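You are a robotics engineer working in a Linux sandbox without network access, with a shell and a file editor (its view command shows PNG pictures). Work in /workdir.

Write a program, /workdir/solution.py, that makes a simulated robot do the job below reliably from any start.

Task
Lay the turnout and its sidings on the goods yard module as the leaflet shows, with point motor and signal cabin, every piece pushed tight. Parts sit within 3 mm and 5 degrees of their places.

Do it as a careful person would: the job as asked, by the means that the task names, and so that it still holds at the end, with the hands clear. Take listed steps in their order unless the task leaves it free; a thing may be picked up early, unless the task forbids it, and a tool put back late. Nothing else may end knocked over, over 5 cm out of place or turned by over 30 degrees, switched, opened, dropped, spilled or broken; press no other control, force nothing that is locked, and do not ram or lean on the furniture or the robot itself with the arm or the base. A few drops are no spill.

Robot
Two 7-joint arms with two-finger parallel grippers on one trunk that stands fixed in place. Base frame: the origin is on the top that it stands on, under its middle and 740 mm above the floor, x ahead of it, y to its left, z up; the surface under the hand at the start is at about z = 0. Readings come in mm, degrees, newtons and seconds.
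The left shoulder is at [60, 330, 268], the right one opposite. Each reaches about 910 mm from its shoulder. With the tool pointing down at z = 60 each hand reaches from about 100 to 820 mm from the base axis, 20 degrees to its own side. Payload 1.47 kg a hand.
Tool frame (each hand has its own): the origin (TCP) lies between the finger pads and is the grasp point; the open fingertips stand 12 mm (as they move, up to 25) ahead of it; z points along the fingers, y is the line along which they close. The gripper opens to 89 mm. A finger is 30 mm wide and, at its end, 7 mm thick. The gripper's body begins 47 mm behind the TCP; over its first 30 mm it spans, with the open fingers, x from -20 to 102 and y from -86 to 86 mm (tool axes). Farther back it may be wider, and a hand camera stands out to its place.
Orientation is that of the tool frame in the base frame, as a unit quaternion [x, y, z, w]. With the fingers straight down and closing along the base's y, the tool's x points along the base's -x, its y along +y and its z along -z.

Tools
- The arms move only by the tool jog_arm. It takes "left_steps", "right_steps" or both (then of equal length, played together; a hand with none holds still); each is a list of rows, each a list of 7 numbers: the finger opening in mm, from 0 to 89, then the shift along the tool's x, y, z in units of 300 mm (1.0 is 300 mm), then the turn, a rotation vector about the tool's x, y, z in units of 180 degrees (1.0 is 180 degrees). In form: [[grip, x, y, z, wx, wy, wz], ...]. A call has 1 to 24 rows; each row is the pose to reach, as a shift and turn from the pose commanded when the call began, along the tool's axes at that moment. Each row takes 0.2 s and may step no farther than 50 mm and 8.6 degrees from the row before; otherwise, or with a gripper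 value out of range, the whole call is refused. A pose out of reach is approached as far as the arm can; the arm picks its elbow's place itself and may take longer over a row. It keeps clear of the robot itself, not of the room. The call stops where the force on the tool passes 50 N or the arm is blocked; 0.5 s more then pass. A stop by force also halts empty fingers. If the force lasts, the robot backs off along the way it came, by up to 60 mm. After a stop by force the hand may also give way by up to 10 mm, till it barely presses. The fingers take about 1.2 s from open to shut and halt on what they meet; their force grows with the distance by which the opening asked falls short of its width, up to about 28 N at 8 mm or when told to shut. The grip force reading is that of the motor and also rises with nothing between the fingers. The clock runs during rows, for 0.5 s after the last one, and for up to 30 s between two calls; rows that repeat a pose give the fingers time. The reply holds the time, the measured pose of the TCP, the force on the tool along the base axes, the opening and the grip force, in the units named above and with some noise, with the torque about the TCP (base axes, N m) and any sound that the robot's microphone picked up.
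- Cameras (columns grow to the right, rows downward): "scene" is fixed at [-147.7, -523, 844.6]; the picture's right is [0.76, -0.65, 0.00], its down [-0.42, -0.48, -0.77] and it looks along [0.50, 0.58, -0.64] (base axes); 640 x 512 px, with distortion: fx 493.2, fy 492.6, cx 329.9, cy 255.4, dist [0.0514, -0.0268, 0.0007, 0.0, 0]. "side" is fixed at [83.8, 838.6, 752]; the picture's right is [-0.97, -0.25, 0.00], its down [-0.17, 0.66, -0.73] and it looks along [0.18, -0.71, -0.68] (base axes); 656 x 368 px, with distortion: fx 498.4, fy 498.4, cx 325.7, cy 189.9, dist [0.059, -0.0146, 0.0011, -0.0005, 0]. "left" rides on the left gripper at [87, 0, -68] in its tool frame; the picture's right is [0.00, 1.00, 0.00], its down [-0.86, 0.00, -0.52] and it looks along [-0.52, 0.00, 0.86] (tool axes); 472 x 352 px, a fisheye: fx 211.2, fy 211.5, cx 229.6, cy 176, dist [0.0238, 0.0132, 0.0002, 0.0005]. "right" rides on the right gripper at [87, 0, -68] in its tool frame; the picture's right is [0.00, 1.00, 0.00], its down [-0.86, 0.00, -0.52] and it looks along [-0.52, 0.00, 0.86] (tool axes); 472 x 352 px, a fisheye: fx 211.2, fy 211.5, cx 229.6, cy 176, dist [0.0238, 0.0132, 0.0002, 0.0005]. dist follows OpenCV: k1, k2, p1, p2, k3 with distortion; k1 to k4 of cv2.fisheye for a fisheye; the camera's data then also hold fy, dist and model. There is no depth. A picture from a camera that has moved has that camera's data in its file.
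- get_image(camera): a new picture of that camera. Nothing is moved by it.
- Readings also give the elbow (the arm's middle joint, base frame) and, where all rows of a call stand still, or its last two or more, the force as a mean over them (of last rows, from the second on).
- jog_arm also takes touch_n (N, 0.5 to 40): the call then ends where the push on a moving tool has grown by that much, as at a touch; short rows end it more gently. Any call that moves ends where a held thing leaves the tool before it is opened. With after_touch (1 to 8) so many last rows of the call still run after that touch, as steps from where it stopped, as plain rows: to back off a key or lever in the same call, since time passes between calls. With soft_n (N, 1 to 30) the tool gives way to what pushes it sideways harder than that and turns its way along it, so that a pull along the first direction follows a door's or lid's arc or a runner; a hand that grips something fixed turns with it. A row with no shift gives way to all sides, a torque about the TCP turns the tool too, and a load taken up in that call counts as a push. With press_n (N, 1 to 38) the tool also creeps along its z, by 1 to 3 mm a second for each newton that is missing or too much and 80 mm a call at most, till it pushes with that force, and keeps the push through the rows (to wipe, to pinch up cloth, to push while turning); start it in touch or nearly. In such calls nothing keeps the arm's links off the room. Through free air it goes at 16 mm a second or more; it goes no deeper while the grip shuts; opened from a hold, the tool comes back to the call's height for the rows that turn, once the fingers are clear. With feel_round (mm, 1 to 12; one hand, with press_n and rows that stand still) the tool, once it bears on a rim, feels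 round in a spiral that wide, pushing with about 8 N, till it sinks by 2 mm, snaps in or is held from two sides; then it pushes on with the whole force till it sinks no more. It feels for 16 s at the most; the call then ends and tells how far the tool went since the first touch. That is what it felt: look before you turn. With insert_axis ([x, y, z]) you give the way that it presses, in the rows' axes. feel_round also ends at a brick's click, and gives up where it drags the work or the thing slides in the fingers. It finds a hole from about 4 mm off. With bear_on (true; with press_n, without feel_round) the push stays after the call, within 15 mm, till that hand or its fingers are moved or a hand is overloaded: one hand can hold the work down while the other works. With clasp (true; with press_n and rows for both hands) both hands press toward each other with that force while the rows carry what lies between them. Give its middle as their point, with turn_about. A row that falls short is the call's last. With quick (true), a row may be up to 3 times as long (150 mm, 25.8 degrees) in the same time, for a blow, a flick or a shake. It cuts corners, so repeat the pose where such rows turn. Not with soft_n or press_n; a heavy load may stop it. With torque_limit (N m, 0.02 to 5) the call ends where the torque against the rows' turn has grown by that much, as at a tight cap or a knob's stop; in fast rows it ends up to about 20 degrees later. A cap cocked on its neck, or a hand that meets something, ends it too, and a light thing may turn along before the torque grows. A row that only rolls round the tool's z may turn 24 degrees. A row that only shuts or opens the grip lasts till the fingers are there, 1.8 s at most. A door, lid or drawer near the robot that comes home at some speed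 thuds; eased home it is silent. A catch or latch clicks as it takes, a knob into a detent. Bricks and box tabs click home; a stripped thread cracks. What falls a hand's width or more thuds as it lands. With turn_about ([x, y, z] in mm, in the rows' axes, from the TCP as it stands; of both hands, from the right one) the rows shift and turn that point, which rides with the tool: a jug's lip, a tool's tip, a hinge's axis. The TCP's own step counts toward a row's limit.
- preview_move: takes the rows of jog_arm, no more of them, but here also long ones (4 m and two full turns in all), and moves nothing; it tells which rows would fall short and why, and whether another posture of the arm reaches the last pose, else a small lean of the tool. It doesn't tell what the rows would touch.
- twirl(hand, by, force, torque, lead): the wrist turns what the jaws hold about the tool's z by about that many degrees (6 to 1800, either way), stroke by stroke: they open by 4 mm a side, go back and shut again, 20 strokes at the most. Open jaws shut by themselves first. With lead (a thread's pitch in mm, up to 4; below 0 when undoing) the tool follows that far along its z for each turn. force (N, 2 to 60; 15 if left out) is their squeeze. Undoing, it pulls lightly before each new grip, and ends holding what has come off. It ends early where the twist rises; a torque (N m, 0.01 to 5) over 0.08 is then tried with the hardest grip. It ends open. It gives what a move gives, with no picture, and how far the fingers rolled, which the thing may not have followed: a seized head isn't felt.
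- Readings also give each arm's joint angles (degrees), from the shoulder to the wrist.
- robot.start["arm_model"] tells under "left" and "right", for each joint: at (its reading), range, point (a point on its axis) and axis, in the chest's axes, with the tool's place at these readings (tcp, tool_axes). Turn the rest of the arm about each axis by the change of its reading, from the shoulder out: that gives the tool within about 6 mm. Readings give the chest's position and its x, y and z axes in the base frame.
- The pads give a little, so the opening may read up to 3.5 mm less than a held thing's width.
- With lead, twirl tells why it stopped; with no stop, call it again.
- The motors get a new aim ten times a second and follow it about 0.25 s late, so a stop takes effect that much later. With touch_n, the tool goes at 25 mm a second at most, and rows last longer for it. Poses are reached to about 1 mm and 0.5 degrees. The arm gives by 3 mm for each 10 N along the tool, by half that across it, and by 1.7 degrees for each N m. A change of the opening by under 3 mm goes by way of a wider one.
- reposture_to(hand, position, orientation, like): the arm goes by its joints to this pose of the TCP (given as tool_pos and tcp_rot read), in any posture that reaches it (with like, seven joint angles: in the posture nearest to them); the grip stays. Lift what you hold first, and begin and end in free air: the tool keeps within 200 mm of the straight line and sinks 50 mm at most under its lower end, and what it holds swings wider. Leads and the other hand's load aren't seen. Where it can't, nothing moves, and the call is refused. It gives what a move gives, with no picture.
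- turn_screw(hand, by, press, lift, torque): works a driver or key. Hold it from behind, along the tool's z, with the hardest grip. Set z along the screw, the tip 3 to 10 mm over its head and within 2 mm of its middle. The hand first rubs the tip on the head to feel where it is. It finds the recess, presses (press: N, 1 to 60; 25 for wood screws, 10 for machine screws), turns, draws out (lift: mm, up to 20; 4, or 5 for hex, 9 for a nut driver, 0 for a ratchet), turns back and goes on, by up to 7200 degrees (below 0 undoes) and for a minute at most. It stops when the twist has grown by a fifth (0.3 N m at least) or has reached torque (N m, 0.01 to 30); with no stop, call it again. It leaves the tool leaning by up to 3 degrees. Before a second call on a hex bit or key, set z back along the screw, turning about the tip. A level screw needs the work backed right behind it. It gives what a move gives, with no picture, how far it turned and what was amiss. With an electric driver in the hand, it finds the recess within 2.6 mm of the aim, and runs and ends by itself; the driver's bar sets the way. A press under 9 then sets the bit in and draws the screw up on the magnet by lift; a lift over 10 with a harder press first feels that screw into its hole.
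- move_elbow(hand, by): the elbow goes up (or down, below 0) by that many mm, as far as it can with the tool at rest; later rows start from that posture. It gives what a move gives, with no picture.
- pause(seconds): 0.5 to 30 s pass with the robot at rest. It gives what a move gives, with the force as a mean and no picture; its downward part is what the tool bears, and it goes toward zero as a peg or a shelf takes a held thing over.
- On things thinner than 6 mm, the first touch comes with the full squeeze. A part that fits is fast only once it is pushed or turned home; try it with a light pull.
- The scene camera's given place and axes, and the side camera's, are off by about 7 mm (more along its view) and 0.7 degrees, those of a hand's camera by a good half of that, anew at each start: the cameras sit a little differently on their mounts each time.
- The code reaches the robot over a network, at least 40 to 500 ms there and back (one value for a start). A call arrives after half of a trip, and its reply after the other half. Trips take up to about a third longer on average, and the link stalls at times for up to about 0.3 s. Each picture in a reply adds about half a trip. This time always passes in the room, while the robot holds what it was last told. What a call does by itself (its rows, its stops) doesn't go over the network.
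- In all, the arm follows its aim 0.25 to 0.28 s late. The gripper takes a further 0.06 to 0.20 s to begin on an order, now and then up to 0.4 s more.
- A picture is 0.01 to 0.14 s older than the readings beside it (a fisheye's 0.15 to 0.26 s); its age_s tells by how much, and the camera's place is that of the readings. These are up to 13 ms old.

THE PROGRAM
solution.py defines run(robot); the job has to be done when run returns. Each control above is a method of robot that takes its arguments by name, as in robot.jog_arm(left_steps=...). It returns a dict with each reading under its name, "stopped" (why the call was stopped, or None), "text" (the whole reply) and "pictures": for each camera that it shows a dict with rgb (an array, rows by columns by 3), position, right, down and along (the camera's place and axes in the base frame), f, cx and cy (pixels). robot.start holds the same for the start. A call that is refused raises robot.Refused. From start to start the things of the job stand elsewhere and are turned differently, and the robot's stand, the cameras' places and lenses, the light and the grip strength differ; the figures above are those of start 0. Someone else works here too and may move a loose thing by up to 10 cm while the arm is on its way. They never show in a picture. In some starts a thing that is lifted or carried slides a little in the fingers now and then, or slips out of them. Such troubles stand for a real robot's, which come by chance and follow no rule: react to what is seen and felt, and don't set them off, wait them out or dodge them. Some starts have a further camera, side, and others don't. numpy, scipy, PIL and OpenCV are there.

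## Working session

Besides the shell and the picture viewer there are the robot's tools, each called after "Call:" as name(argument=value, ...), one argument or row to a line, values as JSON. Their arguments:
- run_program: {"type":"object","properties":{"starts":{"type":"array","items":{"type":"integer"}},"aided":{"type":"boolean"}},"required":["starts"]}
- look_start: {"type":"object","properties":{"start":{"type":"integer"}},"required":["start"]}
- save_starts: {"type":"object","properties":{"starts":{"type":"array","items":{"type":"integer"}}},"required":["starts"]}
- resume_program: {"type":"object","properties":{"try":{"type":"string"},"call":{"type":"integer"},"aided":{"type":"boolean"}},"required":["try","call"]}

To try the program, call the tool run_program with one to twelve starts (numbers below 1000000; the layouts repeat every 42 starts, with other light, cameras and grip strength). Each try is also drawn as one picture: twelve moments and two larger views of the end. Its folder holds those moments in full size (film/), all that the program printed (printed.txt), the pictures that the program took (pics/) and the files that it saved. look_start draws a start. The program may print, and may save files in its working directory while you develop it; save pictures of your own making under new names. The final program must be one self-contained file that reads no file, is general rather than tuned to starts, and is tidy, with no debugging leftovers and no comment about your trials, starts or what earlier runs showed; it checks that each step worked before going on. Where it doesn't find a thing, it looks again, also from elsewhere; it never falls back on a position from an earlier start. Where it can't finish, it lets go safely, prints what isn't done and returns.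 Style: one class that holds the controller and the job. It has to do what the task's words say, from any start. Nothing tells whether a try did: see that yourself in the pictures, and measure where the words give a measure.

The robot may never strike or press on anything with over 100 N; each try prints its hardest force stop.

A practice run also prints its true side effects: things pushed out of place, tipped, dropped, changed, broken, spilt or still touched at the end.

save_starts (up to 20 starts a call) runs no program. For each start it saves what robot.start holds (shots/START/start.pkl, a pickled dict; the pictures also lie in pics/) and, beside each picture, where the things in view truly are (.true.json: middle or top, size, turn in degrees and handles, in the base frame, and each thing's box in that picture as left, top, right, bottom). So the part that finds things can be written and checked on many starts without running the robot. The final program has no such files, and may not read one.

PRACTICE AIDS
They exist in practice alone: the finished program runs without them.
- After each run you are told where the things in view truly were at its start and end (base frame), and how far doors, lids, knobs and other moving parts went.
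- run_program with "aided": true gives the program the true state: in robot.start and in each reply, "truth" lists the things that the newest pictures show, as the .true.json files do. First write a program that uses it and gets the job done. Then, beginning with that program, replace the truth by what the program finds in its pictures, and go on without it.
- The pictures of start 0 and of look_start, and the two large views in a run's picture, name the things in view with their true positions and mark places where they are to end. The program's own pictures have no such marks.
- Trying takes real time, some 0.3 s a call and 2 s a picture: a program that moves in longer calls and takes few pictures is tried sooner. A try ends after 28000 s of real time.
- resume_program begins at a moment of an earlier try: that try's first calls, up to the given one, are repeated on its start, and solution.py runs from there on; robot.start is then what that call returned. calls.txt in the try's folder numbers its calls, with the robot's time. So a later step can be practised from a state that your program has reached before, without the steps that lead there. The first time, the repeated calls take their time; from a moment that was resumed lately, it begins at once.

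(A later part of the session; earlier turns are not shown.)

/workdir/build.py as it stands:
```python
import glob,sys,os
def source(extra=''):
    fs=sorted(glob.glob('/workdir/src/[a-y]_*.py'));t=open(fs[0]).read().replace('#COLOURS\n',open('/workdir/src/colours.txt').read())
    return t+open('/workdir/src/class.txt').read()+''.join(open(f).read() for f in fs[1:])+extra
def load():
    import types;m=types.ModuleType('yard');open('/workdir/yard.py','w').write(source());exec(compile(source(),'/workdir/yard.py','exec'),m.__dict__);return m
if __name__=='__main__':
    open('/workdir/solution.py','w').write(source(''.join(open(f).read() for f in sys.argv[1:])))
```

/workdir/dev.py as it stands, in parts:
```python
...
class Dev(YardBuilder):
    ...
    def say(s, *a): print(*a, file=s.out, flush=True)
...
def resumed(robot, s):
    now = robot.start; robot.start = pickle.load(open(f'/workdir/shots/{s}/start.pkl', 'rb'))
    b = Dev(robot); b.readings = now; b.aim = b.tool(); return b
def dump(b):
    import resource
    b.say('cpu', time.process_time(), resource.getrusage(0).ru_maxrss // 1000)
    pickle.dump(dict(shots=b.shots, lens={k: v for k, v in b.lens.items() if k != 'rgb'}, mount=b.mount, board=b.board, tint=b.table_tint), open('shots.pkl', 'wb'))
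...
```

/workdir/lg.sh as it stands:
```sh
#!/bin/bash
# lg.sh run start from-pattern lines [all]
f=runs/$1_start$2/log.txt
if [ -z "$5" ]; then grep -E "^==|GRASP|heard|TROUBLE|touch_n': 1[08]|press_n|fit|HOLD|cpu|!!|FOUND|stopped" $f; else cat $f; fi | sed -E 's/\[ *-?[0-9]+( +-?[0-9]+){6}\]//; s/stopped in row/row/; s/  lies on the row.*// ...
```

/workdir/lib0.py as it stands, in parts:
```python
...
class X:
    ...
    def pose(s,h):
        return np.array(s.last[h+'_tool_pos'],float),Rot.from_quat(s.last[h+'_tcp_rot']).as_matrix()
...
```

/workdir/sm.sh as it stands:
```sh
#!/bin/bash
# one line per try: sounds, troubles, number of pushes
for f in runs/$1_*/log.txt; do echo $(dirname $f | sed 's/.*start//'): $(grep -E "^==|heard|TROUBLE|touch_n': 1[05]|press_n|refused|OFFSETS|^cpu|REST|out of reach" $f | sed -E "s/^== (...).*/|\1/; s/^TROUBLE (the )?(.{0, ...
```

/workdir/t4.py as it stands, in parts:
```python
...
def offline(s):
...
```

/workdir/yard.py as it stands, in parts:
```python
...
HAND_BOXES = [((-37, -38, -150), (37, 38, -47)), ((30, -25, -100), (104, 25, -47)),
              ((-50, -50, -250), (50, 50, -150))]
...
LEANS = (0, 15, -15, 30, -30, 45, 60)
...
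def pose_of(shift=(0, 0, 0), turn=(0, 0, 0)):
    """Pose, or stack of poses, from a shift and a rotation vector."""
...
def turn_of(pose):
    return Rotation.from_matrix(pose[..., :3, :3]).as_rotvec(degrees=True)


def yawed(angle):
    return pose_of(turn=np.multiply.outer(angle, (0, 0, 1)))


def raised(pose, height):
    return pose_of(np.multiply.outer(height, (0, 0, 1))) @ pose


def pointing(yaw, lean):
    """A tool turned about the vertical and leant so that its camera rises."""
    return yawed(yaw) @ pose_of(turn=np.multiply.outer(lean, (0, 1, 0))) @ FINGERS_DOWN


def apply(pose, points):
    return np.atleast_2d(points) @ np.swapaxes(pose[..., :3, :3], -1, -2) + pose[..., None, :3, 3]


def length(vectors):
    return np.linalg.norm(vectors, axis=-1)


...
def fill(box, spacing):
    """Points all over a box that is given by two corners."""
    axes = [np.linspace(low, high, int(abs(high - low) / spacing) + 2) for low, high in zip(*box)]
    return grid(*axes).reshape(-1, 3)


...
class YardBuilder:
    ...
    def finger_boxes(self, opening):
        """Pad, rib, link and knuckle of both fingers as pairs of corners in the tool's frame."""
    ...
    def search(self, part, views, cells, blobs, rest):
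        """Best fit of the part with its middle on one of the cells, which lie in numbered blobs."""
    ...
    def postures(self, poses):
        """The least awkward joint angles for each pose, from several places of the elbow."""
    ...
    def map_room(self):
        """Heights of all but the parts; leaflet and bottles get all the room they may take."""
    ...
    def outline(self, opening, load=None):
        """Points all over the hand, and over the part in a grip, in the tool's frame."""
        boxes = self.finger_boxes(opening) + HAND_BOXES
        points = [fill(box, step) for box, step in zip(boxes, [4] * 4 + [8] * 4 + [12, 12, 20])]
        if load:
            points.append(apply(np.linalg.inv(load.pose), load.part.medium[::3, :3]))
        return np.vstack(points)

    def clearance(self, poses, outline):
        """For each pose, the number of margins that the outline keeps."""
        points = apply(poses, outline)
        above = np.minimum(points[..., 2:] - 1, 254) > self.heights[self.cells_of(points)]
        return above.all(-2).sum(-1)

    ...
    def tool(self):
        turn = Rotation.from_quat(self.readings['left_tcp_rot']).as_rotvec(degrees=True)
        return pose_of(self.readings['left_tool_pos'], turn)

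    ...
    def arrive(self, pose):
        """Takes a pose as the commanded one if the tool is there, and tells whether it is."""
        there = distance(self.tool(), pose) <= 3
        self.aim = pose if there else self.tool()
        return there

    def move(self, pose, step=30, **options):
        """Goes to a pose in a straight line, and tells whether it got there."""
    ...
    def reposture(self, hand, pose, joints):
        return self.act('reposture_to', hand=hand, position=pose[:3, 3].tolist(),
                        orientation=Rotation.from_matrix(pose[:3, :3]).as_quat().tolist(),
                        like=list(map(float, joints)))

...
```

```bash
cd /workdir; ./sm.sh 024; sed -n 1,40p runs/024_start23/log.txt | cut -c1-250 | tail -28; grep FOUND runs/024_start23/log.txt | cut -c1-300
```

```text
11: |fee s |tur T(turnout slipped out of the f) |tur REST [0. 0. 1.] s |lev s |red s |cur T(curve slipped out of the fin) |cur REF REF REF REST [0. 0. 1.] x s |con s |poi REST [0. 0. 1.] s |sig s |ins OFFSETS [0.5 0.1 0.3] [0.1 0.2 0.2] [0.1 0.2 0. ] [0.1 0.4 0.2] cpu 175 487
14: |fee s |tur s |lev s |red s |cur REF REF REF x s |con s |poi REF REF REACH REF REACH REF REACH REACH s |sig s |ins OFFSETS [0.7 0. 0.3] [1. 0.2 0. ] [0.1 0.3 0.2] [0. 0.3 0.2] cpu 99 429
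2: |fee s |tur s |lev s |red s |cur x s |con s |poi s |sig s |ins OFFSETS [0.4 0. 0.2] [0.8 0.3 0.2] [0.5 0. 0.3] [0.2 0.5 0.1] cpu 97 427
23: |fee REF REF REACH T(found no way to the feeder) cpu 87 376
25: |fee s |tur s |lev s |red s |cur s |con s |poi REST [0. 0. 1.] s |sig REF REF thud T(signal cabin slipped out of ) |sig REST [0. -1. 0.] x s |ins OFFSETS [0.1 0. 0.6] [0.8 0.6 0.3] [0.3 0.1 0.1] [0.1 0.2 0.2] cpu 130 536
9: |fee s |tur s |lev s |red s |cur x s |con s |poi REST [0. 0. 1.] s |sig s |ins OFFSETS [0.2 0.1 0.3] [0.1 0.4 0.1] [0.3 0.1 0.3] [0.4 0.1 0.2] cpu 107 428
   rep 55  [427.4, 453.0, 137.8] 3.0 [ -19   -6   -4  140   12   49 -111] F [-0.1, 0.4, 0.2] o 88.6 
   rep 62  [441.0, 337.4, 137.6] 4.0 [ -2  -9   5 143 -13  47 102] F [0.1, -0.2, 0.2] o 88.6 
   rep 66  [496.9, 313.8, 137.8] 6.0 [ -2   6   7 124  -8  58 150] F [0.0, 0.5, 0.2] o 88.6 
FOUND board [439.8 167.7] 0.01 fee(164.5 340.5 25.5) tur(328.2 287.3 10.3) lev(243.7 171.1 2.0) red(249.0 -18.7 15.1) cur(338.2 48.2 -9.7) con(316.3 -82.8 -30.1) poi(191.5 240.4 -91.9) sig(183.6 38.6 14.6)
== feeder
   rep 84  [198.1, 238.0, 76.9] 1.0 [ 21 -34  24 171   7  59 155] F [0.3, 0.1, -0.3] o 88.6 
   rep 88  [300.2, 305.2, 81.3] 2.0 [  4 -32   2 173   2  39 125] F [0.1, -0.7, 0.6] o 88.6 
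 fit fee [13, 14] q2.43 s12065 d [-0.5 -0.   0. ] [0.  0.  0.6]
 fit fee [13, 14] q1.51 s7585 d [ 0.3 -2.7  0. ] [0.  0.  0.4]
GRASP fee(164.1 340.3 26.1) yaw -64 lean 45 w22.0 o31.0 cost5.0 [  0.  -33.5  12.7] to [455.8 382.2]
   jog 96  [300.3, 305.4, 81.2] [ 0.2 -0.3 -0. ] [  4 -32   2 173   2  39 125] F [0.9, -0.2, -0.5] o 31.0 
   ?? [170. 329.  91.] it found no way there; nothing moved
   !! refused reposture_to
   rep 96  [300.3, 305.4, 81.2] 35.0 [  4 -32   2 173   2  39 125] F [0.9, -0.2, -0.5] o 31.0 
   jog 98  [300.4, 305.3, 95.5] [ 0.3 -0.4  0.6] [  4 -35   2 172   2  43 125] F [0.6, 0.2, -0.1] o 31.0 
   ?? [170. 329.  98.] it found no way there; nothing moved
   !! refused reposture_to
   rep 98  [300.4, 305.3, 95.5] 33.0 [  4 -35   2 172   2  43 125] F [0.6, 0.2, -0.1] o 31.0 
   jog 100  [300.0, 305.6, 139.6] [-0.1 -0.1 -0.3] [  4 -43   2 168   2  55 125] F [0.0, -0.5, 0.6] o 31.0 
   rep 102  [169.9, 327.9, 143.1] 2.0 [ 13 -38  29 166  -6  87 149] F [0.5, 0.3, 0.2] o 31.0 
   jog 103  [170.6, 328.3, 109.8] [ 0.7 -0.2 18.8] [ 12 -31  31 168  -6  79 152] F [0.3, -0.2, -0.3] o 31.0 ["left hand out of reach, approached as far as the arm can: row 2 (row 2: the arm would meet the robot's body; short by 19.0 mm and 0.0 degree
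TROUBLE found no way to the feeder
   jog 106  [170.5, 328.3, 109.9] [-0.1  0.   0.1] [ 12 -31  31 168  -6  79 152] F [-0.6, 0.1, -0.7] o 35.4 
   jog 107  [169.7, 327.8, 130.0] [-0.9 -0.5  0. ] [ 13 -36  30 167  -5  84 150] F [0.2, -0.1, -0.4] o 35.4 
   jog 109  [170.6, 327.6, 130.1] [ 0.  -0.7  0.1] [ 13 -36  30 167  -6  84 150] F [3.4, 0.0, -0.8] o 88.9 
FOUND board [439.8 167.7] 0.01 feeder NONE turnout NONE level crossing NONE red buffer stop NONE curve NONE concrete buffer stop NONE point motor NONE signal cabin NONE
   jog 127  [170.7, 327.3, 130.2] [ 0.1 -1.   0.2] [ 13 -36  30 167  -6  84 150] F [3.0, -1.4, -0.7] o 88.9 
   jog 128  [170.7, 327.3, 130.2] [ 0.1 -1.   0.2] [ 13 -36  30 167  -6  84 150] F [4.5, -1.4, 0.0] o 88.9 
FOUND board [439.8 167.7] 0.01 fee(164.5 340.5 25.5) tur(328.2 287.3 10.3) lev(243.7 171.1 2.0) red(249.0 -18.7 15.1) cur(338.2 48.2 -9.7) con(316.3 -82.8 -30.1) poi(191.5 240.4 -91.9) sig(183.6 38.6 14.6)
FOUND board [439.8 167.7] 0.01 feeder NONE turnout NONE level crossing NONE red buffer stop NONE curve NONE concrete buffer stop NONE point motor NONE signal cabin NONE
FOUND board [439.8 167.7] 0.01 feeder NONE turnout NONE level crossing NONE red buffer stop NONE curve NONE concrete buffer stop NONE point motor NONE signal cabin NONE
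FOUND board [439.8 167.7] 0.01 feeder NONE turnout NONE level crossing NONE red buffer stop NONE curve NONE concrete buffer stop NONE point motor NONE signal cabin NONE
FOUND board [439.8 167.7] 0.01 feeder NONE turnout NONE level crossing NONE red buffer stop NONE curve NONE concrete buffer stop NONE point motor NONE signal cabin NONE
```

```bash
cd /workdir; sed -n 40,60p runs/024_start23/calls.txt | cut -c1-200; grep -l preview exp*.py; cat > x2.py <<'E'
def run(robot):
    b = resumed(robot, 23); b.opening = 31
    import time
    def pre(pose, o=31):
        ch = np.linalg.inv(b.aim) @ pose
        t = time.time(); r = robot.preview_move(left_steps=[[o, *(ch[:3, 3] / 300).tolist(), *(turn_of(ch) / 180).tolist()]])
        b.say(pose[:3, 3], '%.1f' % (time.time() - t), {k: v for k, v in r.items() if k != 'pictures'})
    for z in (110, 91, 31): pre(pose_of((170, 328, z)) @ pointing(-64, 45))
    pre(pose_of((170, 328, 91)) @ pointing(-64, 45), 89)
    pre(pose_of((190, 328, 31)) @ pointing(-64, 45))
    pre(pose_of((190, 328, 31)) @ pointing(116, -45))
E
python build.py dev.py x2.py
```

```text
40 67.3 s pause
41 67.7 s get_image
42 84.4 s reposture_to
43 85.8 s pause
44 86.1 s get_image
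45 88.3 s reposture_to
46 89.7 s pause
47 90.0 s get_image
48 96.4 s jog_arm
49 98.2 s jog_arm
50 99.9 s jog_arm
51 101.6 s reposture_to
52 102.8 s jog_arm
53 104.7 s pause
54 105.9 s jog_arm
55 107.0 s jog_arm
56 108.8 s jog_arm
57 126.4 s pause
58 127.4 s jog_arm
59 128.5 s jog_arm
60 146.1 s pause
exp3.py
```

Call:
resume_program(
  try="024_start23",
  call=51,
)

```text
start 23: the program ran to its end; ended at 102 s after 6 calls; force stops 0; side effects: none; picture: runs/025_start23/film.png
truly, at the start (base frame, mm): feeder track section middle [164.0, 341.0, 10.0], turned 26.0 degrees; turnout section middle [328.0, 287.0, 9.0], turned 10.0 degrees; level crossing section middle [244.0, 171.0, 9.0], turned 2.0 degrees; red buffer stop middle [249.0, -19.0, 13.0], turned 15.0 degrees; curved track section middle [339.0, 48.0, 9.0], turned -10.0 degrees; concrete buffer stop middle [316.0, -82.0, 14.0], turned -33.0 degrees; point motor middle [192.0, 240.0, 9.0], turned 177.0 degrees; signal cabin middle [183.0, 39.0, 23.0], turned 104.0 degrees; oil bottle middle [437.0, 536.0, 36.0], turned -90.0 degrees; swab tube middle [437.0, 591.0, 43.0], turned -90.0 degrees; rail cleaner bottle middle [437.0, 652.0, 48.0], turned -90.0 degrees; goods yard leaflet middle [642.0, 64.0, 133.0], turned -83.0 degrees; grey cleaning caddy middle [187.0, 615.0, 12.0], turned -90.0 degrees; pier footing middle [365.0, -212.0, 11.0], turned -91.0 degrees; stone abutment middle [250.0, -214.0, 31.0], turned 94.0 degrees; red polishing cloth middle [478.0, 821.0, 21.0]
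truly, at the end (base frame, mm): feeder track section middle [164.0, 341.0, 10.0], turned 26.0 degrees; turnout section middle [328.0, 287.0, 9.0], turned 10.0 degrees; level crossing section middle [244.0, 171.0, 9.0], turned 2.0 degrees; red buffer stop middle [249.0, -19.0, 13.0], turned 15.0 degrees; curved track section middle [339.0, 48.0, 9.0], turned -10.0 degrees; concrete buffer stop middle [316.0, -82.0, 14.0], turned -33.0 degrees; point motor middle [192.0, 240.0, 9.0], turned 177.0 degrees; signal cabin middle [183.0, 39.0, 23.0], turned 104.0 degrees; grey cleaning caddy middle [187.0, 615.0, 12.0], turned -90.0 degrees; oil bottle middle [437.0, 536.0, 36.0], turned -90.0 degrees; swab tube middle [437.0, 591.0, 43.0], turned -90.0 degrees; rail cleaner bottle middle [437.0, 652.0, 48.0], turned -90.0 degrees; track deck middle [242.0, -457.0, 8.0], turned -90.0 degrees; girder span middle [297.0, -393.0, 8.0], turned -92.0 degrees
```

```bash
cd /workdir; cut -c1-900 runs/025_start23/log.txt; grep -h -E "REACH|out of reach|\?\?" runs/024_start{11,14,25}/log.txt | cut -c1-330
```

```text
[170. 328. 110.] 1.2 {'stopped': None, 'text': 'every row is in reach', 'every row is in reach': ''}
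[170. 328.  91.] 1.1 {'stopped': None, 'text': "left hand would fall short: row 1 (row 1: the arm would meet the robot's body; short by 20.0 mm and 0.0 degrees; no clear posture reaches the last pose from here)", 'left hand would fall short': "row 1 (row 1: the arm would meet the robot's body; short by 20.0 mm and 0.0 degrees; no clear posture reaches the last pose from here)"}
[170. 328.  31.] 0.5 {'stopped': None, 'text': "left hand would fall short: row 1 (row 1: the arm would meet the robot's body; short by 79.0 mm and 0.0 degrees; no clear posture reaches the last pose from here)", 'left hand would fall short': "row 1 (row 1: the arm would meet the robot's body; short by 79.0 mm and 0.0 degrees; no clear posture reaches the last pose from here)"}
[170. 328.  91.] 0.4 {'stopped': None, 'text': "left hand would fall short: row 1 (row 1: the arm would meet the robot's body; short by 20.0 mm and 0.0 degrees; no clear posture reaches the last pose from here)", 'left hand would fall short': "row 1 (row 1: the arm would meet the robot's body; short by 20.0 mm and 0.0 degrees; no clear posture reaches the last pose from here)"}
[190. 328.  31.] 0.3 {'stopped': None, 'text': 'every row is in reach', 'every row is in reach': ''}
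[190. 328.  31.] 0.4 {'stopped': None, 'text': 'every row is in reach', 'every row is in reach': ''}
   ?? [209. -43.  89.] it found no way there; nothing moved
   ?? [209. -43.  89.] it found no way there; nothing moved
   ?? [209. -43. 134.] it found no way there; nothing moved
   ?? [ 214. -109.   83.] it found no way there; nothing moved
   ?? [ 214. -109.   99.] it found no way there; nothing moved
   ?? [ 214. -109.  144.] it found no way there; nothing moved
   ?? [ 196. -137.   59.] it found no way there; nothing moved
   ?? [ 196. -137.   99.] it found no way there; nothing moved
   jog 460  [197.0, -138.2, 122.5] [ 0.6 -0.8 63.5] [ 78  22   1 105 -14  69 146] F [0.4, 0.2, -1.1] o 30.9 ['left hand out of reach, approached as far as the arm can: row 1 (row 1: the arm would meet the other arm; short by 8.0 mm and 0.0 degrees)']
   ?? [ 175. -115.   59.] it found no way there; nothing moved
   rep 460  [197.0, -138.2, 122.5] 20.0 [ 78  22   1 105 -14  69 146] F [0.4, 0.2, -1.1] o 30.9 ['left hand out of reach, approached as far as the arm can: row 1 (row 1: the arm would meet the other arm; short by 8.0 mm and 0.0 degrees)']
   ?? [ 175. -115.   99.] it found no way there; nothing moved
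   rep 460  [197.0, -138.2, 122.5] 18.0 [ 78  22   1 105 -14  69 146] F [0.4, 0.2, -1.1] o 30.9 ['left hand out of reach, approached as far as the arm can: row 1 (row 1: the arm would meet the other arm; short by 8.0 mm and 0.0 degrees)']
   jog 464  [175.1, -116.2, 116.2] [ 0.5 -1.3 57.2] [ 78  13   5 121 -23  58 128] F [0.6, -0.5, 0.1] o 30.9 ['left hand out of reach, approached as far as the arm can: row 2 (row 2: the arm would meet the other arm; short by 28.0 mm and 0.0 degrees)']
   ?? [408. 427. 131.] it found no way there; nothing moved
   ?? [408. 427. 176.] it found no way there; nothing moved
```

```bash
cd /workdir; head -2 runs/024_start14/log.txt | cut -c1-200; ls runs/024_start14/film | head -20
```

```text
   rep 5  [490.7, 403.0, 244.0] 27.0 [ -93   54  109  118  -50   88 -150] F [0.4, 0.3, -0.4] o 88.9 
   jog 6  [490.7, 403.0, 244.0] [ 0.2 -0.1  0. ] [ -93   54  109  118  -50   88 -150] F [0.5, -0.4, -0.6] o 88.9 
00_0s.png
01_26s.png
02_53s.png
03_92s.png
04_122s.png
05_162s.png
06_202s.png
07_257s.png
08_322s.png
09_382s.png
10_479s.png
11_568s.png
```

View /workdir/runs/024_start14/film.png

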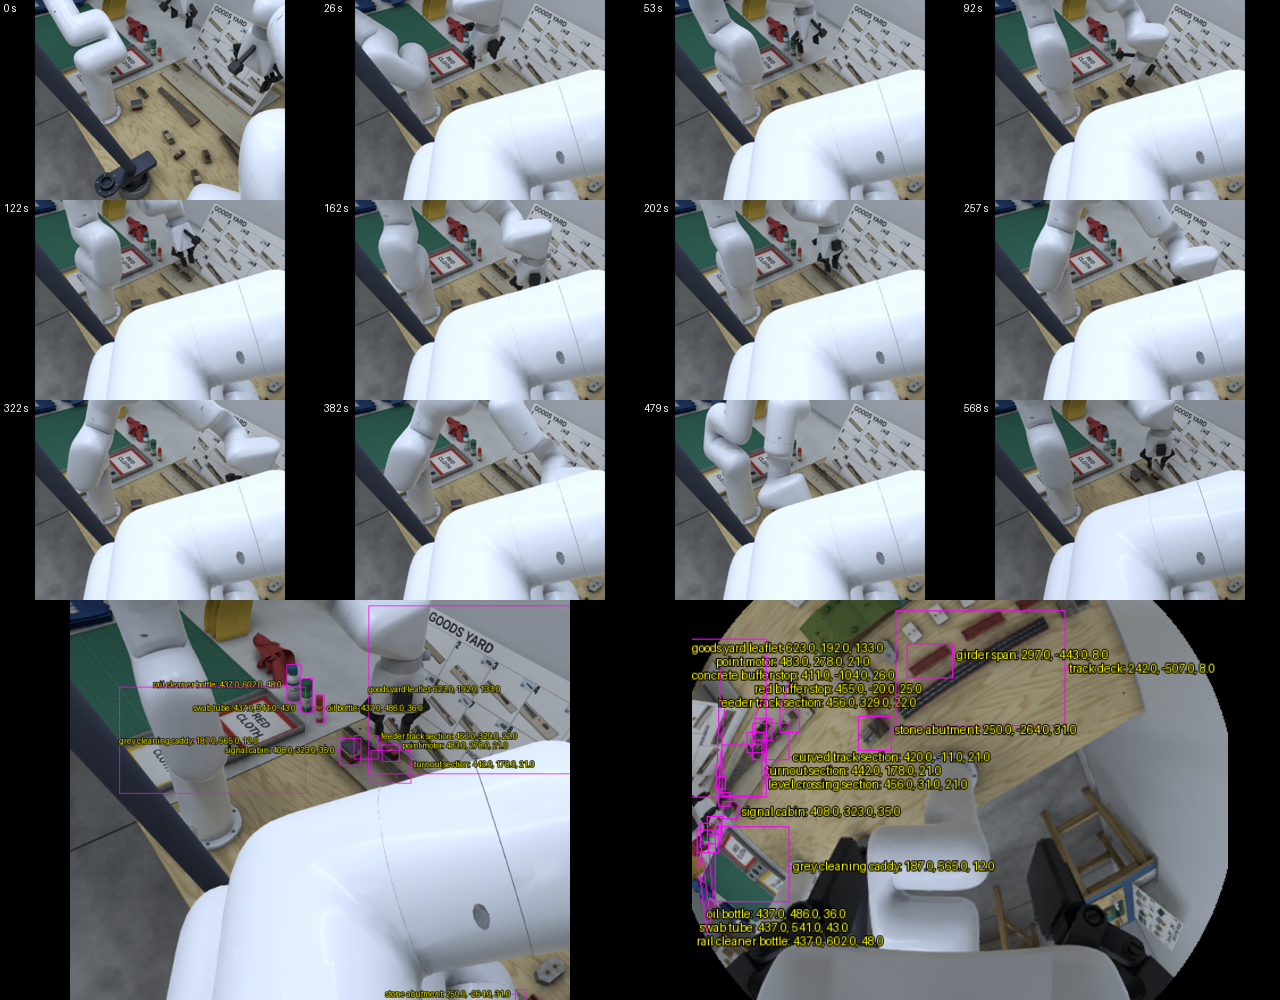

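```bash
cd /workdir; cat > x2.py <<'E'
def run(robot):
    b = resumed(robot, 23); b.opening = 31; import re
    b.move(raised(b.aim, 60)); b.board = pose_of((440, 167, 0)); b.map_room()
    rnd = np.random.default_rng(1); out = []
    def row(pose):
        ch = np.linalg.inv(b.aim) @ pose
        return [31, *(ch[:3, 3] / 300).tolist(), *(turn_of(ch) / 180).tolist()]
    for k, n in ((0, 130), (1, 50)):
        got = 0; post = b.posts[k]
        while got < n:
            be = rnd.uniform(-100, 80) if k == 0 else rnd.uniform(-40, 70); d = yawed(be)[:3, 0]
            yaw, lean = rnd.uniform(-180, 180), rnd.choice(LEANS); R = pointing(yaw, lean)
            if (R[:3, 2] @ d) > 0.3: continue
            P = [pose_of(post + r * d + (0, 0, z)) @ R for r, z in ((215, 160), (215, 28), (120, 28), (60, 28))]
            j, c = b.postures(np.array(P[:3]))
            if not np.isfinite(c).all() or c.max() > 3 or b.clearance(np.array(P[:1]), b.outline(89))[0] < 4: continue
            if not b.reposture('left', P[0], j[0]) or not b.arrive(P[0]): b.aim = b.tool(); continue
            t = robot.preview_move(left_steps=[row(P[1]), row(P[3])])['text']; got += 1
            out.append(dict(k=k, d=d, yaw=yaw, lean=lean, be=be, P=P, j=j, text=t))
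    pickle.dump(out, open('pre.pkl', 'wb'))
E
python build.py dev.py x2.py
```

```text
(no output)
```

Call:
resume_program(
  try="024_start23",
  call=51,
)

```text
start 23: the program ran to its end; ended at 920 s after 362 calls; force stops 0; side effects: none; picture: runs/026_start23/film.png
truly, at the start (base frame, mm): feeder track section middle [164.0, 341.0, 10.0], turned 26.0 degrees; turnout section middle [328.0, 287.0, 9.0], turned 10.0 degrees; level crossing section middle [244.0, 171.0, 9.0], turned 2.0 degrees; red buffer stop middle [249.0, -19.0, 13.0], turned 15.0 degrees; curved track section middle [339.0, 48.0, 9.0], turned -10.0 degrees; concrete buffer stop middle [316.0, -82.0, 14.0], turned -33.0 degrees; point motor middle [192.0, 240.0, 9.0], turned 177.0 degrees; signal cabin middle [183.0, 39.0, 23.0], turned 104.0 degrees; oil bottle middle [437.0, 536.0, 36.0], turned -90.0 degrees; swab tube middle [437.0, 591.0, 43.0], turned -90.0 degrees; rail cleaner bottle middle [437.0, 652.0, 48.0], turned -90.0 degrees; goods yard leaflet middle [642.0, 64.0, 133.0], turned -83.0 degrees; grey cleaning caddy middle [187.0, 615.0, 12.0], turned -90.0 degrees; pier footing middle [365.0, -212.0, 11.0], turned -91.0 degrees; stone abutment middle [250.0, -214.0, 31.0], turned 94.0 degrees; red polishing cloth middle [478.0, 821.0, 21.0]
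truly, at the end (base frame, mm): feeder track section middle [164.0, 341.0, 10.0], turned 26.0 degrees; turnout section middle [328.0, 287.0, 9.0], turned 10.0 degrees; level crossing section middle [244.0, 171.0, 9.0], turned 2.0 degrees; red buffer stop middle [249.0, -19.0, 13.0], turned 15.0 degrees; curved track section middle [339.0, 48.0, 9.0], turned -10.0 degrees; concrete buffer stop middle [316.0, -82.0, 14.0], turned -33.0 degrees; point motor middle [192.0, 240.0, 9.0], turned 177.0 degrees; signal cabin middle [183.0, 39.0, 23.0], turned 104.0 degrees; stone abutment middle [250.0, -214.0, 31.0], turned 94.0 degrees; pier footing middle [365.0, -212.0, 11.0], turned -91.0 degrees; girder span middle [297.0, -265.0, 8.0], turned -92.0 degrees; pier footing middle [365.0, -274.0, 11.0], turned -91.0 degrees; pier footing middle [365.0, -336.0, 11.0], turned -93.0 degrees; girder span middle [297.0, -393.0, 8.0], turned -92.0 degrees; pier cap middle [365.0, -399.0, 9.0], turned -87.0 degrees; track deck middle [242.0, -457.0, 8.0], turned -90.0 degrees
```

```bash
cd /workdir; ls runs/026_start23; cat > t9.py <<'E'
from t4 import *
import re,collections
D=pickle.load(open('runs/026_start23/pre.pkl','rb'));b=offline(23)
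print(collections.Counter((d['k'],re.sub(r'[-\d.]+ (mm|degrees)','N',d['text'])[:150]) for d in D))
R=[]
for d in D:
    m=re.search(r"row 2: ([^;]*); short by ([\d.]+) mm and ([\d.]+)",d['text'])
    if not m or 'row 1' in d['text']: continue
    r=60+float(m[2]);P=pose_of(d['d']*(r-60))@d['P'][3];post=b.posts[d['k']]
    res=[]
    for o in (31,89):
        pts=apply(P,b.outline(o));rr=length(pts[:,:2]-post[:2]);i=rr.argmin();res+=[rr[i],pts[i,2]]
    rel=(d['yaw']-d['be']+180)%360-180
    R.append((d['k'],d['lean'],rel,r,*res,m[1][-12:],d['be'],P))
pickle.dump(R,open('/tmp/R.pkl','wb'))
for x in sorted(R,key=lambda x:x[:3]):
    if x[0]==0: print('%d L%d rel%4.0f r%.0f | %.0f z%.0f | %.0f z%.0f %s'%x[:9])
E
OMP_NUM_THREADS=1 python t9.py
```

```text
calls.txt
film
film.png
log.txt
pre.pkl
printed.txt
solution.py
Counter({(0, "left hand would fall short: row 2 (row 2: the arm would meet the robot's body; short by N and N; no clear posture reaches the last pose from here)"): 130, (1, "left hand would fall short: row 2 (row 2: the arm would meet the robot's body; short by N and N; no clear posture reaches the last pose from here)"): 50})
0 L-30 rel-179 r98 | 74 z14 | 90 z87 robot's body
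0 L-30 rel-176 r90 | 65 z14 | 80 z25 robot's body
0 L-30 rel-172 r99 | 73 z14 | 84 z25 robot's body
0 L-30 rel-171 r100 | 73 z14 | 84 z25 robot's body
0 L-30 rel-169 r96 | 69 z14 | 80 z25 robot's body
0 L-30 rel-167 r97 | 69 z14 | 78 z25 robot's body
0 L-30 rel-164 r96 | 67 z14 | 76 z25 robot's body
0 L-30 rel-164 r101 | 72 z14 | 80 z25 robot's body
0 L-30 rel-159 r104 | 73 z14 | 78 z25 robot's body
0 L-30 rel-156 r105 | 73 z14 | 77 z25 robot's body
0 L-30 rel-150 r104 | 71 z14 | 71 z25 robot's body
0 L-30 rel-148 r102 | 68 z14 | 67 z25 robot's body
0 L-30 rel-148 r102 | 68 z14 | 67 z25 robot's body
0 L-30 rel-141 r106 | 72 z14 | 65 z25 robot's body
0 L-30 rel-140 r108 | 74 z14 | 66 z25 robot's body
0 L-30 rel-135 r101 | 67 z14 | 56 z25 robot's body
0 L-30 rel-135 r99 | 65 z14 | 54 z25 robot's body
0 L-30 rel-134 r99 | 65 z14 | 53 z25 robot's body
0 L-30 rel-134 r106 | 72 z14 | 59 z25 robot's body
0 L-30 rel-131 r110 | 75 z60 | 61 z25 robot's body
0 L-30 rel-128 r111 | 73 z60 | 61 z25 robot's body
0 L-30 rel-119 r114 | 69 z60 | 60 z25 robot's body
0 L-30 rel 122 r107 | 64 z60 | 54 z25 robot's body
0 L-30 rel 122 r116 | 73 z60 | 63 z25 robot's body
0 L-30 rel 126 r102 | 63 z60 | 51 z25 robot's body
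0 L-30 rel 126 r111 | 72 z60 | 60 z25 robot's body
0 L-30 rel 130 r107 | 72 z60 | 58 z25 robot's body
0 L-30 rel 143 r97 | 63 z14 | 59 z25 robot's body
0 L-30 rel 147 r105 | 71 z14 | 69 z25 robot's body
0 L-30 rel 157 r91 | 60 z14 | 65 z25 robot's body
0 L-30 rel 157 r94 | 63 z14 | 68 z25 robot's body
0 L-30 rel 161 r99 | 69 z14 | 76 z25 robot's body
0 L-30 rel 162 r97 | 67 z14 | 75 z25 robot's body
0 L-30 rel 166 r91 | 63 z14 | 73 z25 robot's body
0 L-30 rel 171 r99 | 72 z14 | 84 z25 robot's body
0 L-30 rel 172 r87 | 61 z14 | 74 z25 robot's body
0 L-30 rel 173 r88 | 62 z14 | 76 z25 robot's body
0 L-30 rel 176 r91 | 66 z14 | 81 z25 robot's body
0 L-30 rel 177 r93 | 68 z14 | 84 z25 robot's body
0 L-30 rel 178 r97 | 73 z14 | 88 z25 robot's body
0 L30 rel -53 r108 | 61 z121 | 57 z25 robot's body
0 L30 rel -44 r113 | 56 z121 | 56 z121 robot's body
0 L30 rel -40 r114 | 53 z121 | 53 z121 robot's body
0 L30 rel -33 r122 | 54 z121 | 54 z121 robot's body
0 L30 rel -32 r121 | 53 z121 | 53 z121 robot's body
0 L30 rel -29 r136 | 66 z121 | 66 z121 robot's body
0 L30 rel -26 r128 | 58 z121 | 58 z121 robot's body
0 L30 rel -26 r128 | 58 z121 | 58 z121 robot's body
0 L30 rel  26 r124 | 54 z121 | 54 z121 robot's body
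0 L30 rel  28 r122 | 52 z121 | 52 z121 robot's body
0 L30 rel  34 r111 | 45 z121 | 45 z121 robot's body
0 L30 rel  35 r121 | 55 z121 | 55 z121 robot's body
0 L30 rel  35 r118 | 52 z121 | 52 z121 robot's body
0 L30 rel  35 r111 | 46 z121 | 46 z121 robot's body
0 L30 rel  36 r119 | 54 z121 | 54 z121 robot's body
0 L30 rel  40 r112 | 51 z121 | 51 z121 robot's body
0 L30 rel  49 r112 | 60 z121 | 60 z121 robot's body
0 L30 rel  52 r106 | 58 z121 | 56 z25 robot's body
0 L30 rel  53 r112 | 65 z121 | 61 z25 robot's body
0 L45 rel -87 r144 | 89 z59 | 63 z68 robot's body
0 L45 rel -82 r137 | 84 z59 | 61 z68 robot's body
0 L45 rel -81 r128 | 76 z59 | 55 z68 robot's body
0 L45 rel -79 r129 | 78 z59 | 58 z68 robot's body
0 L45 rel -75 r122 | 73 z59 | 58 z68 robot's body
0 L45 rel -66 r116 | 73 z59 | 61 z30 robot's body
0 L45 rel -62 r106 | 67 z59 | 52 z30 robot's body
0 L45 rel -55 r109 | 68 z135 | 57 z30 robot's body
0 L45 rel -55 r107 | 66 z135 | 55 z30 robot's body
0 L45 rel  53 r110 | 68 z135 | 59 z30 robot's body
0 L45 rel  57 r111 | 71 z135 | 58 z30 robot's body
0 L45 rel  79 r127 | 75 z59 | 55 z68 robot's body
0 L45 rel  85 r141 | 87 z59 | 62 z68 robot's body
0 L60 rel -87 r139 | 86 z57 | 63 z63 robot's body
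0 L60 rel -82 r133 | 82 z57 | 63 z63 robot's body
0 L60 rel -76 r111 | 66 z57 | 53 z34 robot's body
0 L60 rel -70 r114 | 74 z57 | 58 z34 robot's body
0 L60 rel -68 r112 | 74 z57 | 57 z34 robot's body
0 L60 rel -68 r111 | 73 z57 | 56 z34 robot's body
0 L60 rel -68 r112 | 74 z57 | 57 z35 robot's body
0 L60 rel -56 r110 | 75 z27 | 58 z35 robot's body
0 L60 rel -50 r111 | 75 z29 | 63 z35 robot's body
0 L60 rel -44 r106 | 69 z29 | 62 z35 robot's body
0 L60 rel -42 r114 | 77 z29 | 71 z35 robot's body
0 L60 rel -42 r114 | 77 z29 | 71 z35 robot's body
0 L60 rel -32 r113 | 76 z29 | 78 z35 robot's body
0 L60 rel -28 r113 | 77 z29 | 82 z35 robot's body
0 L60 rel -27 r107 | 71 z29 | 77 z35 robot's body
0 L60 rel -27 r110 | 74 z29 | 80 z35 robot's body
0 L60 rel -25 r105 | 69 z29 | 77 z35 robot's body
0 L60 rel -24 r112 | 77 z29 | 84 z35 robot's body
0 L60 rel -21 r111 | 76 z29 | 86 z35 robot's body
0 L60 rel -18 r102 | 68 z29 | 80 z35 robot's body
0 L60 rel -17 r102 | 69 z29 | 81 z35 robot's body
0 L60 rel -16 r108 | 75 z29 | 87 z35 robot's body
0 L60 rel -15 r102 | 70 z29 | 82 z35 robot's body
0 L60 rel -11 r98 | 67 z29 | 82 z35 robot's body
0 L60 rel -10 r99 | 68 z29 | 84 z35 robot's body
0 L60 rel  -8 r107 | 77 z29 | 93 z35 robot's body
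0 L60 rel  -8 r106 | 76 z29 | 92 z35 robot's body
0 L60 rel  -3 r97 | 69 z29 | 86 z142 robot's body
0 L60 rel  12 r108 | 76 z29 | 90 z35 robot's body
0 L60 rel  13 r90 | 59 z29 | 74 z35 robot's body
0 L60 rel  13 r106 | 74 z29 | 87 z35 robot's body
0 L60 rel  15 r102 | 69 z29 | 82 z35 robot's body
0 L60 rel  17 r108 | 75 z29 | 86 z35 robot's body
0 L60 rel  18 r102 | 69 z29 | 80 z35 robot's body
0 L60 rel  19 r110 | 76 z29 | 87 z35 robot's body
0 L60 rel  20 r111 | 77 z29 | 87 z35 robot's body
0 L60 rel  20 r111 | 77 z29 | 86 z35 robot's body
0 L60 rel  29 r104 | 68 z29 | 73 z35 robot's body
0 L60 rel  33 r113 | 76 z29 | 77 z35 robot's body
0 L60 rel  35 r102 | 65 z29 | 66 z35 robot's body
0 L60 rel  36 r112 | 75 z29 | 74 z35 robot's body
0 L60 rel  39 r114 | 77 z29 | 73 z35 robot's body
0 L60 rel  42 r113 | 76 z29 | 70 z35 robot's body
0 L60 rel  42 r114 | 77 z29 | 71 z35 robot's body
0 L60 rel  49 r114 | 78 z29 | 66 z35 robot's body
0 L60 rel  51 r101 | 65 z29 | 53 z35 robot's body
0 L60 rel  54 r108 | 73 z29 | 57 z35 robot's body
0 L60 rel  56 r112 | 77 z27 | 60 z35 robot's body
0 L60 rel  58 r110 | 75 z27 | 58 z35 robot's body
0 L60 rel  59 r108 | 73 z27 | 55 z35 robot's body
0 L60 rel  60 r113 | 78 z27 | 60 z35 robot's body
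0 L60 rel  65 r110 | 74 z57 | 55 z35 robot's body
0 L60 rel  67 r104 | 67 z57 | 49 z35 robot's body
0 L60 rel  76 r123 | 77 z57 | 65 z63 robot's body
0 L60 rel  78 r109 | 63 z57 | 51 z34 robot's body
0 L60 rel  80 r121 | 72 z57 | 57 z63 robot's body
0 L60 rel  90 r127 | 73 z57 | 49 z63 robot's body
0 L60 rel  91 r142 | 87 z57 | 61 z63 robot's body
```

```bash
cd /workdir; cat > t10.py <<'E'
from t4 import *
R=pickle.load(open('/tmp/R.pkl','rb'));b=offline(23)
groups={'shut':b.finger_boxes(0),'open':b.finger_boxes(89),'palm':HAND_BOXES[:1],'cam':HAND_BOXES[1:2],'wrist':HAND_BOXES[2:]}
G={k:np.vstack([fill(x,8) for x in v]) for k,v in groups.items()}
for k in (0,1):
    rows=[]
    for x in R:
        if x[0]!=k: continue
        rows.append([length(apply(x[-1],g)[:,:2]-b.posts[k,:2]).min() for g in G.values()]+[x[1],x[2],x[3]])
    rows=np.array(rows);w=rows[:,:5].argmin(1)
    for i,n in enumerate(G):
        v=np.sort(rows[w==i,i]);print(k,n,len(v),v.round().astype(int))
    if k==1: print(rows[np.argsort(rows[:,:5].min(1))].round().astype(int)[-14:])
P=pose_of((170,328,91))@pointing(-64,45);print([length(apply(P,g)[:,:2]-b.posts[0,:2]).min().round() for g in G.values()])
E
OMP_NUM_THREADS=1 python t10.py
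```

```text
0 shut 40 [60 61 62 64 65 65 65 68 68 68 69 70 70 71 71 72 72 72 72 72 72 73 73 73 73 74 75 76 76 77 78 78 78 78 78 80 81 81 82 83]
0 open 74 [49 49 51 51 52 53 53 53 54 54 55 55 55 55 55 56 56 56 57 57 57 57 57 57 58 58 58 58 58 58 58 59 59 59 60 60 60 60 61 61 61 61 61 61 62 62 63 63 63 63 63 65 65 66 66 66 67 67 68 69 70 71 71 71 71 73
 73 74 77 77 77 78 80 82]
0 palm 0 []
0 cam 16 [45 46 51 52 52 53 53 54 54 54 55 56 58 58 60 66]
0 wrist 0 []
1 shut 1 [52]
1 open 26 [ 8 11 12 12 12 13 14 16 17 17 17 19 19 20 21 22 22 25 26 29 30 31 32 38 48 57]
1 palm 1 [45]
1 cam 11 [ 2  4 13 20 20 21 26 34 35 35 39]
1 wrist 11 [ 1  2  3  4  9 16 16 21 23 26 26]
[[  45   26   42   92   38  -15 -113   86]
 [  57   29   64   59  133   60   74   86]
 [  54   30   56   54  106   45  -69   85]
 [  45   31   41   51   39   15  -63   85]
 [  77   32   79   92  105   60 -101  119]
 [  53   54   79   34  143   45  -27   81]
 [  52   57   82   35  146   45  -22   81]
 [  49   61   82   35  146   45   15   78]
 [  82   38   84   97   98   60 -108  128]
 [  61   41   70   39  130   45  -45   84]
 [  53   53   45  110   59  -15  157   75]
 [  67   48   91   66  171   60  -44   91]
 [  52   76  103   70  186   60   -1   81]
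 [ 102   57  104  117   92  -15  -78  145]]
[np.float64(81.0), np.float64(55.0), np.float64(83.0), np.float64(74.0), np.float64(130.0)]
```

```bash
cd /workdir; ./lg.sh 024 25 "== signal" 75 all | cut -c1-170; grep -A12 "== signal" runs/024_start25/log.txt | grep -E "rep|jog" | cut -c1-110 | head; grep -B3 -A6 "408. 427. 131" runs/024_start25/log.txt | cut -c1-150
```

```text
== signal cabin
 rep 486 [290.5, 449.8, 95.1] 1.0 F [-0.4, -0.5, 0.5] o 48.0 
 rep 488 [222.1, 286.9, 74.2] 0.0 F [0.1, -0.1, 0.3] o 48.4 
 fit sig [50, 51] q2.55 s15283 d [-0.3 -0.2 0. ] [ 0. 0. -0.4]
 fit sig [50, 51] q2.43 s14531 d [0.4 0.3 0. ] [ 0. 0. -0.5]
GRASP sig(170.6 407.4 -102.4) yaw -12 lean 30 w28.0 o37.0 cost5.0 [ 0. -0.8 36.7] to [407.9 422.6]
 jog 493 [222.0, 287.0, 74.0] [ 0.1 -0.3 -0. ] F [0.2, 0.7, 0.5] o 37.0 
 jog 495 [281.4, 287.9, 73.6] [-0.5 0.6 -0.4] F [0.0, -0.3, -0.6] o 37.0 
 rep 496 [234.6, 406.5, 106.3] 1.0 F [-0.1, -0.1, 0.3] o 37.0 
 jog 497 [175.1, 405.6, 106.1] [ 0.1 -0.8 -0.1] F [-0.4, -0.2, -0.2] o 37.0 
 fit sig [52] q2.68 s4933 d [ 0.2 -0.1 0. ] [ 0. 0. -0.3]
 fit sig [50, 51, 52] q2.60 s20204 d [-0.2 0.1 0. ] [0. 0. 0.1]
 jog 500 [175.4, 405.2, 86.5] [ 0.5 -1.2 0.3] F [0.0, 0.4, -0.4] o 37.0 
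 jog 503 {'t': 4} [174.9, 405.8, 46.1] [-0. -0.6 -0.1] F [0.4, 0.7, 0.2] o 37.0 
 jog 504 [175.0, 405.8, 46.2] [ 0.1 -0.6 -0. ] F [1.1, -0.9, 0.5] o 28.0 
 jog 506 [174.8, 407.4, 131.6] [-0.1 1. 0.3] F [0.1, 0.5, -0.3] o 28.0 
 ?? [408. 427. 131.] it found no way there; nothing moved
 !! refused reposture_to
 rep 506 [174.8, 407.4, 131.6] 285.0 F [0.1, 0.5, -0.3] o 28.0 
 jog 507 [174.3, 407.1, 176.1] [-0.6 0.7 -0.2] F [-1.0, -0.5, -0.9] o 28.0 
 ?? [408. 427. 176.] it found no way there; nothing moved
 !! refused reposture_to
 rep 507 [174.3, 407.1, 176.1] 279.0 F [-1.0, -0.5, -0.9] o 28.0 
 jog 508 [175.5, 406.8, 222.6] [0.6 0.4 1.3] F [0.6, -0.2, 0.0] o 28.0 
 !! the signal cabin slipped out of the fingers
 rep 512 [335.5, 394.1, 228.9] 73.0 F [-0.1, -0.2, 0.4] o 17.9 ['heard: thud', 'stopped (left hand): the held thing left the tool; the commanded pose is now the measured 
TROUBLE the signal cabin slipped out of the fingers
 jog 515 [335.1, 394.2, 229.8] [-0.4 0.1 0.9] F [-0.4, -0.2, 0.3] o 23.3 
 jog 516 [335.1, 394.2, 229.7] [-0.4 0.1 0.8] F [0.3, 0.3, 0.8] o 88.8 
 rep 519 [249.7, 645.1, 185.5] 1.0 F [-0.6, 0.1, 0.2] o 88.8 
 rep 522 [249.9, 515.0, 184.7] 0.0 F [-0.5, -0.5, 0.5] o 88.8 
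 rep 524 [249.6, 384.7, 184.6] 1.0 F [0.2, 0.2, -0.4] o 88.8 
 rep 527 [250.2, 254.6, 185.1] 3.0 F [0.4, -0.4, -0.1] o 88.8 
 rep 530 [249.6, 124.9, 185.0] 3.0 F [0.2, -0.2, -0.3] o 88.8 
 rep 532 [249.7, -4.9, 185.4] 3.0 F [-0.1, 0.3, -0.5] o 88.8 
 rep 535 [249.9, -134.6, 185.5] 3.0 F [-0.4, 0.6, 0.5] o 88.8 
FOUND board [439.9 217.5] 0.02 sig(254.5 170.9 169.9)
== signal cabin
 rep 548 [299.9, 97.1, 101.2] 1.0 F [0.3, -0.2, -0.7] o 88.8 
 rep 551 [164.2, 85.3, 102.0] 1.0 F [-1.3, -0.2, 0.0] o 88.8 
 fit sig [60, 61] q0.18 s1035 d [ 0.4 -0.1 0. ] [ 0. 0. -6.4]
 fit sig [60, 61] q0.93 s5298 d [-0. -0.6 0.4] [ 2.5 0. -0. ]
 fit sig [60, 61] q1.08 s6139 d [0. 0.5 0.1] [-0.7 0. -0. ]
 fit sig [60, 61] q1.48 s8118 d [ 0. 0. -0.1] [ 0. -0.2 -0. ]
 fit sig [60, 61] q1.75 s9553 d [ 0.2 -0. 0.1] [ 0. 0.9 -0. ]
 fit sig [60, 61] q0.03 s131 d [ 0.6 -0.3 0. ] [0. 0. 2.8]
REST [ 0. -1. 0.]
 fit sig [60, 61] q1.75 s9555 d [-0. -0. 0.] [-0. 0.2 -0. ]
 fit sig [60, 61] q-0.01 s-29 d [ 0.1 -0. -3.2] [-0. -1.1 0. ]
GRASP sig(254.1 170.5 173.5) yaw 83 lean -30 w28.0 o42.0 cost5.2 [-0. -9.5 36.8] to [407.9 422.6]
 jog 559 [164.6, 84.7, 101.5] [-0.1 0.7 0. ] F [-1.3, -0.4, -0.3] o 41.8 
 rep 564 [252.4, 155.3, 105.3] 0.0 F [-0.5, 1.0, 0.4] o 41.8 
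 fit sig [62] q0.88 s2538 d [ 0.2 -0. -0.1] [ 0. -0.8 0. ]
 fit sig [60, 61, 62] q1.45 s12083 d [-0.1 0. 0.1] [-0. 0.3 -0. ]
 jog 567 [253.2, 155.6, 84.7] [ 0.7 -0.3 -0.5] F [-0.7, 0.2, -1.4] o 41.8 
 jog 570 {'t': 4} [251.9, 156.6, 44.5] [-0.6 0.7 -0.7] F [0.1, 0.1, 0.6] o 41.8 
 jog 572 [251.7, 156.6, 45.4] [-0.8 0.7 0.2] F [0.0, 0.5, 0.5] o 27.9 
 jog 573 [250.7, 156.2, 100.5] [-1.8 0.3 0.1] F [0.1, -0.4, -0.8] o 27.9 
 rep 577 [408.1, 399.8, 91.5] 1.0 F [-0.3, -0.4, 0.4] o 27.9 
 jog 578 [408.4, 399.6, 70.8] [0.5 0.4 0.2] F [-0.2, -0.5, -0.1] o 27.9 
 jog 579 {'t': 3} [408.5, 399.1, 57.5] [ 0.6 -0.1 -0.1] F [0.2, -0.6, -0.2] o 27.9 
 jog 582 {'t': 10} [408.3, 399.0, 55.1] [ 0.4 -0.2 13.5] F [0.1, -0.9, 0.0] o 27.9 ["row 7
 jog 586 {'press_n': 15} [407.9, 399.3, 47.2] [ 0. 0.1 -7.9] F [0.6, 0.9, 1.3] o 27.9 ['the left tool went since the first touch: [0.0, -0.1, -7.6]', 'heard: snap', 'row 
 jog 587 [407.9, 399.3, 47.1] [ 0. 0. -0.1] F [-0.8, -0.5, -0.3] o 41.6 
 jog 588 [408.1, 398.6, 105.6] [ 0.2 -0.7 -1.6] F [-0.5, 0.0, 0.6] o 41.6 
 fit sig [63] q2.75 s5448 d [ 0. -0.7 0. ] [ 0. 0. -0.1] off [ 0. -0.6 0. ] -0.1
== inspect
 rep 592 [335.8, 25.8, 83.0] 1.0 F [0.1, 0.2, -0.5] o 41.6 
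 jog 593 [335.8, 26.1, 73.6] [-0.4 0.1 0.2] F [0.5, -0.1, 0.4] o 41.6 
 jog 595 [335.4, 26.0, 128.3] [-0.8 0. 0.6] F [0.1, 0.1, 0.4] o 41.6 
 rep 597 [469.0, 32.1, 124.0] 1.0 F [-0.1, 0.6, -0.3] o 41.6 
 jog 598 [469.6, 33.4, 99.4] [ 0.5 0.5 -0.1] F [0.6, 0.3, -0.1] o 41.6 
 fit red [64, 65] q2.59 s10357 d [-0.1 -0. 0. ] [0. 0. 0.6] off [-0.1 -0. 0. ] 0.6
 fit red [64, 65] q1.82 s7304 d [ 0.2 -5.3 0. ] [0. 0. 0.8]
 jog 601 [469.6, 32.7, 123.7] [ 0.5 -0.2 -0.3] F [0.1, -0.2, 0.3] o 41.6 
   rep 486  [290.5, 449.8, 95.1] 1.0 [-28 -30   1 168   0  41 122] F [-0.4, -0.5, 0.5] o 48.0 
   rep 488  [222.1, 286.9, 74.2] 0.0 [-12 -35  37 170  17  61 155] F [0.1, -0.1, 0.3] o 48.4 
   jog 493  [222.0, 287.0, 74.0] [ 0.1 -0.3 -0. ] [-12 -34  37 170  17  61 154] F [0.2, 0.7, 0.5] o 37.0 
   jog 495  [281.4, 287.9, 73.6] [-0.5  0.6 -0.4] [-22 -20  40 160   8  56 157] F [0.0, -0.3, -0.6] o 37.0 
   rep 496  [234.6, 406.5, 106.3] 1.0 [-37 -23  27 159  -2  69 154] F [-0.1, -0.1, 0.3] o 37.0 
   jog 497  [175.1, 405.6, 106.1] [ 0.1 -0.8 -0.1] [-34 -38  24 170   0  72 149] F [-0.4, -0.2, -0.2] o 37.0 
   jog 500  [175.4, 405.2, 86.5] [ 0.5 -1.2  0.3] [-35 -34  25 171   0  67 151] F [0.0, 0.4, -0.4] o 37.0 
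   rep 548  [299.9, 97.1, 101.2] 1.0 [ 45 -13  -1 154   0  39 104] F [0.3, -0.2, -0.7] o 88.8 
   rep 551  [164.2, 85.3, 102.0] 1.0 [ 51 -30  18 166  13  44 147] F [-1.3, -0.2, 0.0] o 88.8 
   jog 503 {'touch_n': 4} [174.9, 405.8, 46.1] [-0.  -0.6 -0.1] [-38 -24  28 173  -3  55 155] F [0.4, 0.7, 0.2] o 37.0 
   jog 504  [175.0, 405.8, 46.2] [ 0.1 -0.6 -0. ] [-38 -24  28 173  -3  55 155] F [1.1, -0.9, 0.5] o 28.0 
   jog 506  [174.8, 407.4, 131.6] [-0.1  1.   0.3] [-34 -42  23 167  -1  79 148] F [0.1, 0.5, -0.3] o 28.0 
   ?? [408. 427. 131.] it found no way there; nothing moved
   !! refused reposture_to
   rep 506  [174.8, 407.4, 131.6] 285.0 [-34 -42  23 167  -1  79 148] F [0.1, 0.5, -0.3] o 28.0 
   jog 507  [174.3, 407.1, 176.1] [-0.6  0.7 -0.2] [-34 -47  21 162  -2  88 145] F [-1.0, -0.5, -0.9] o 28.0 
   ?? [408. 427. 176.] it found no way there; nothing moved
   !! refused reposture_to
   rep 507  [174.3, 407.1, 176.1] 279.0 [-34 -47  21 162  -2  88 145] F [-1.0, -0.5, -0.9] o 28.0 
```

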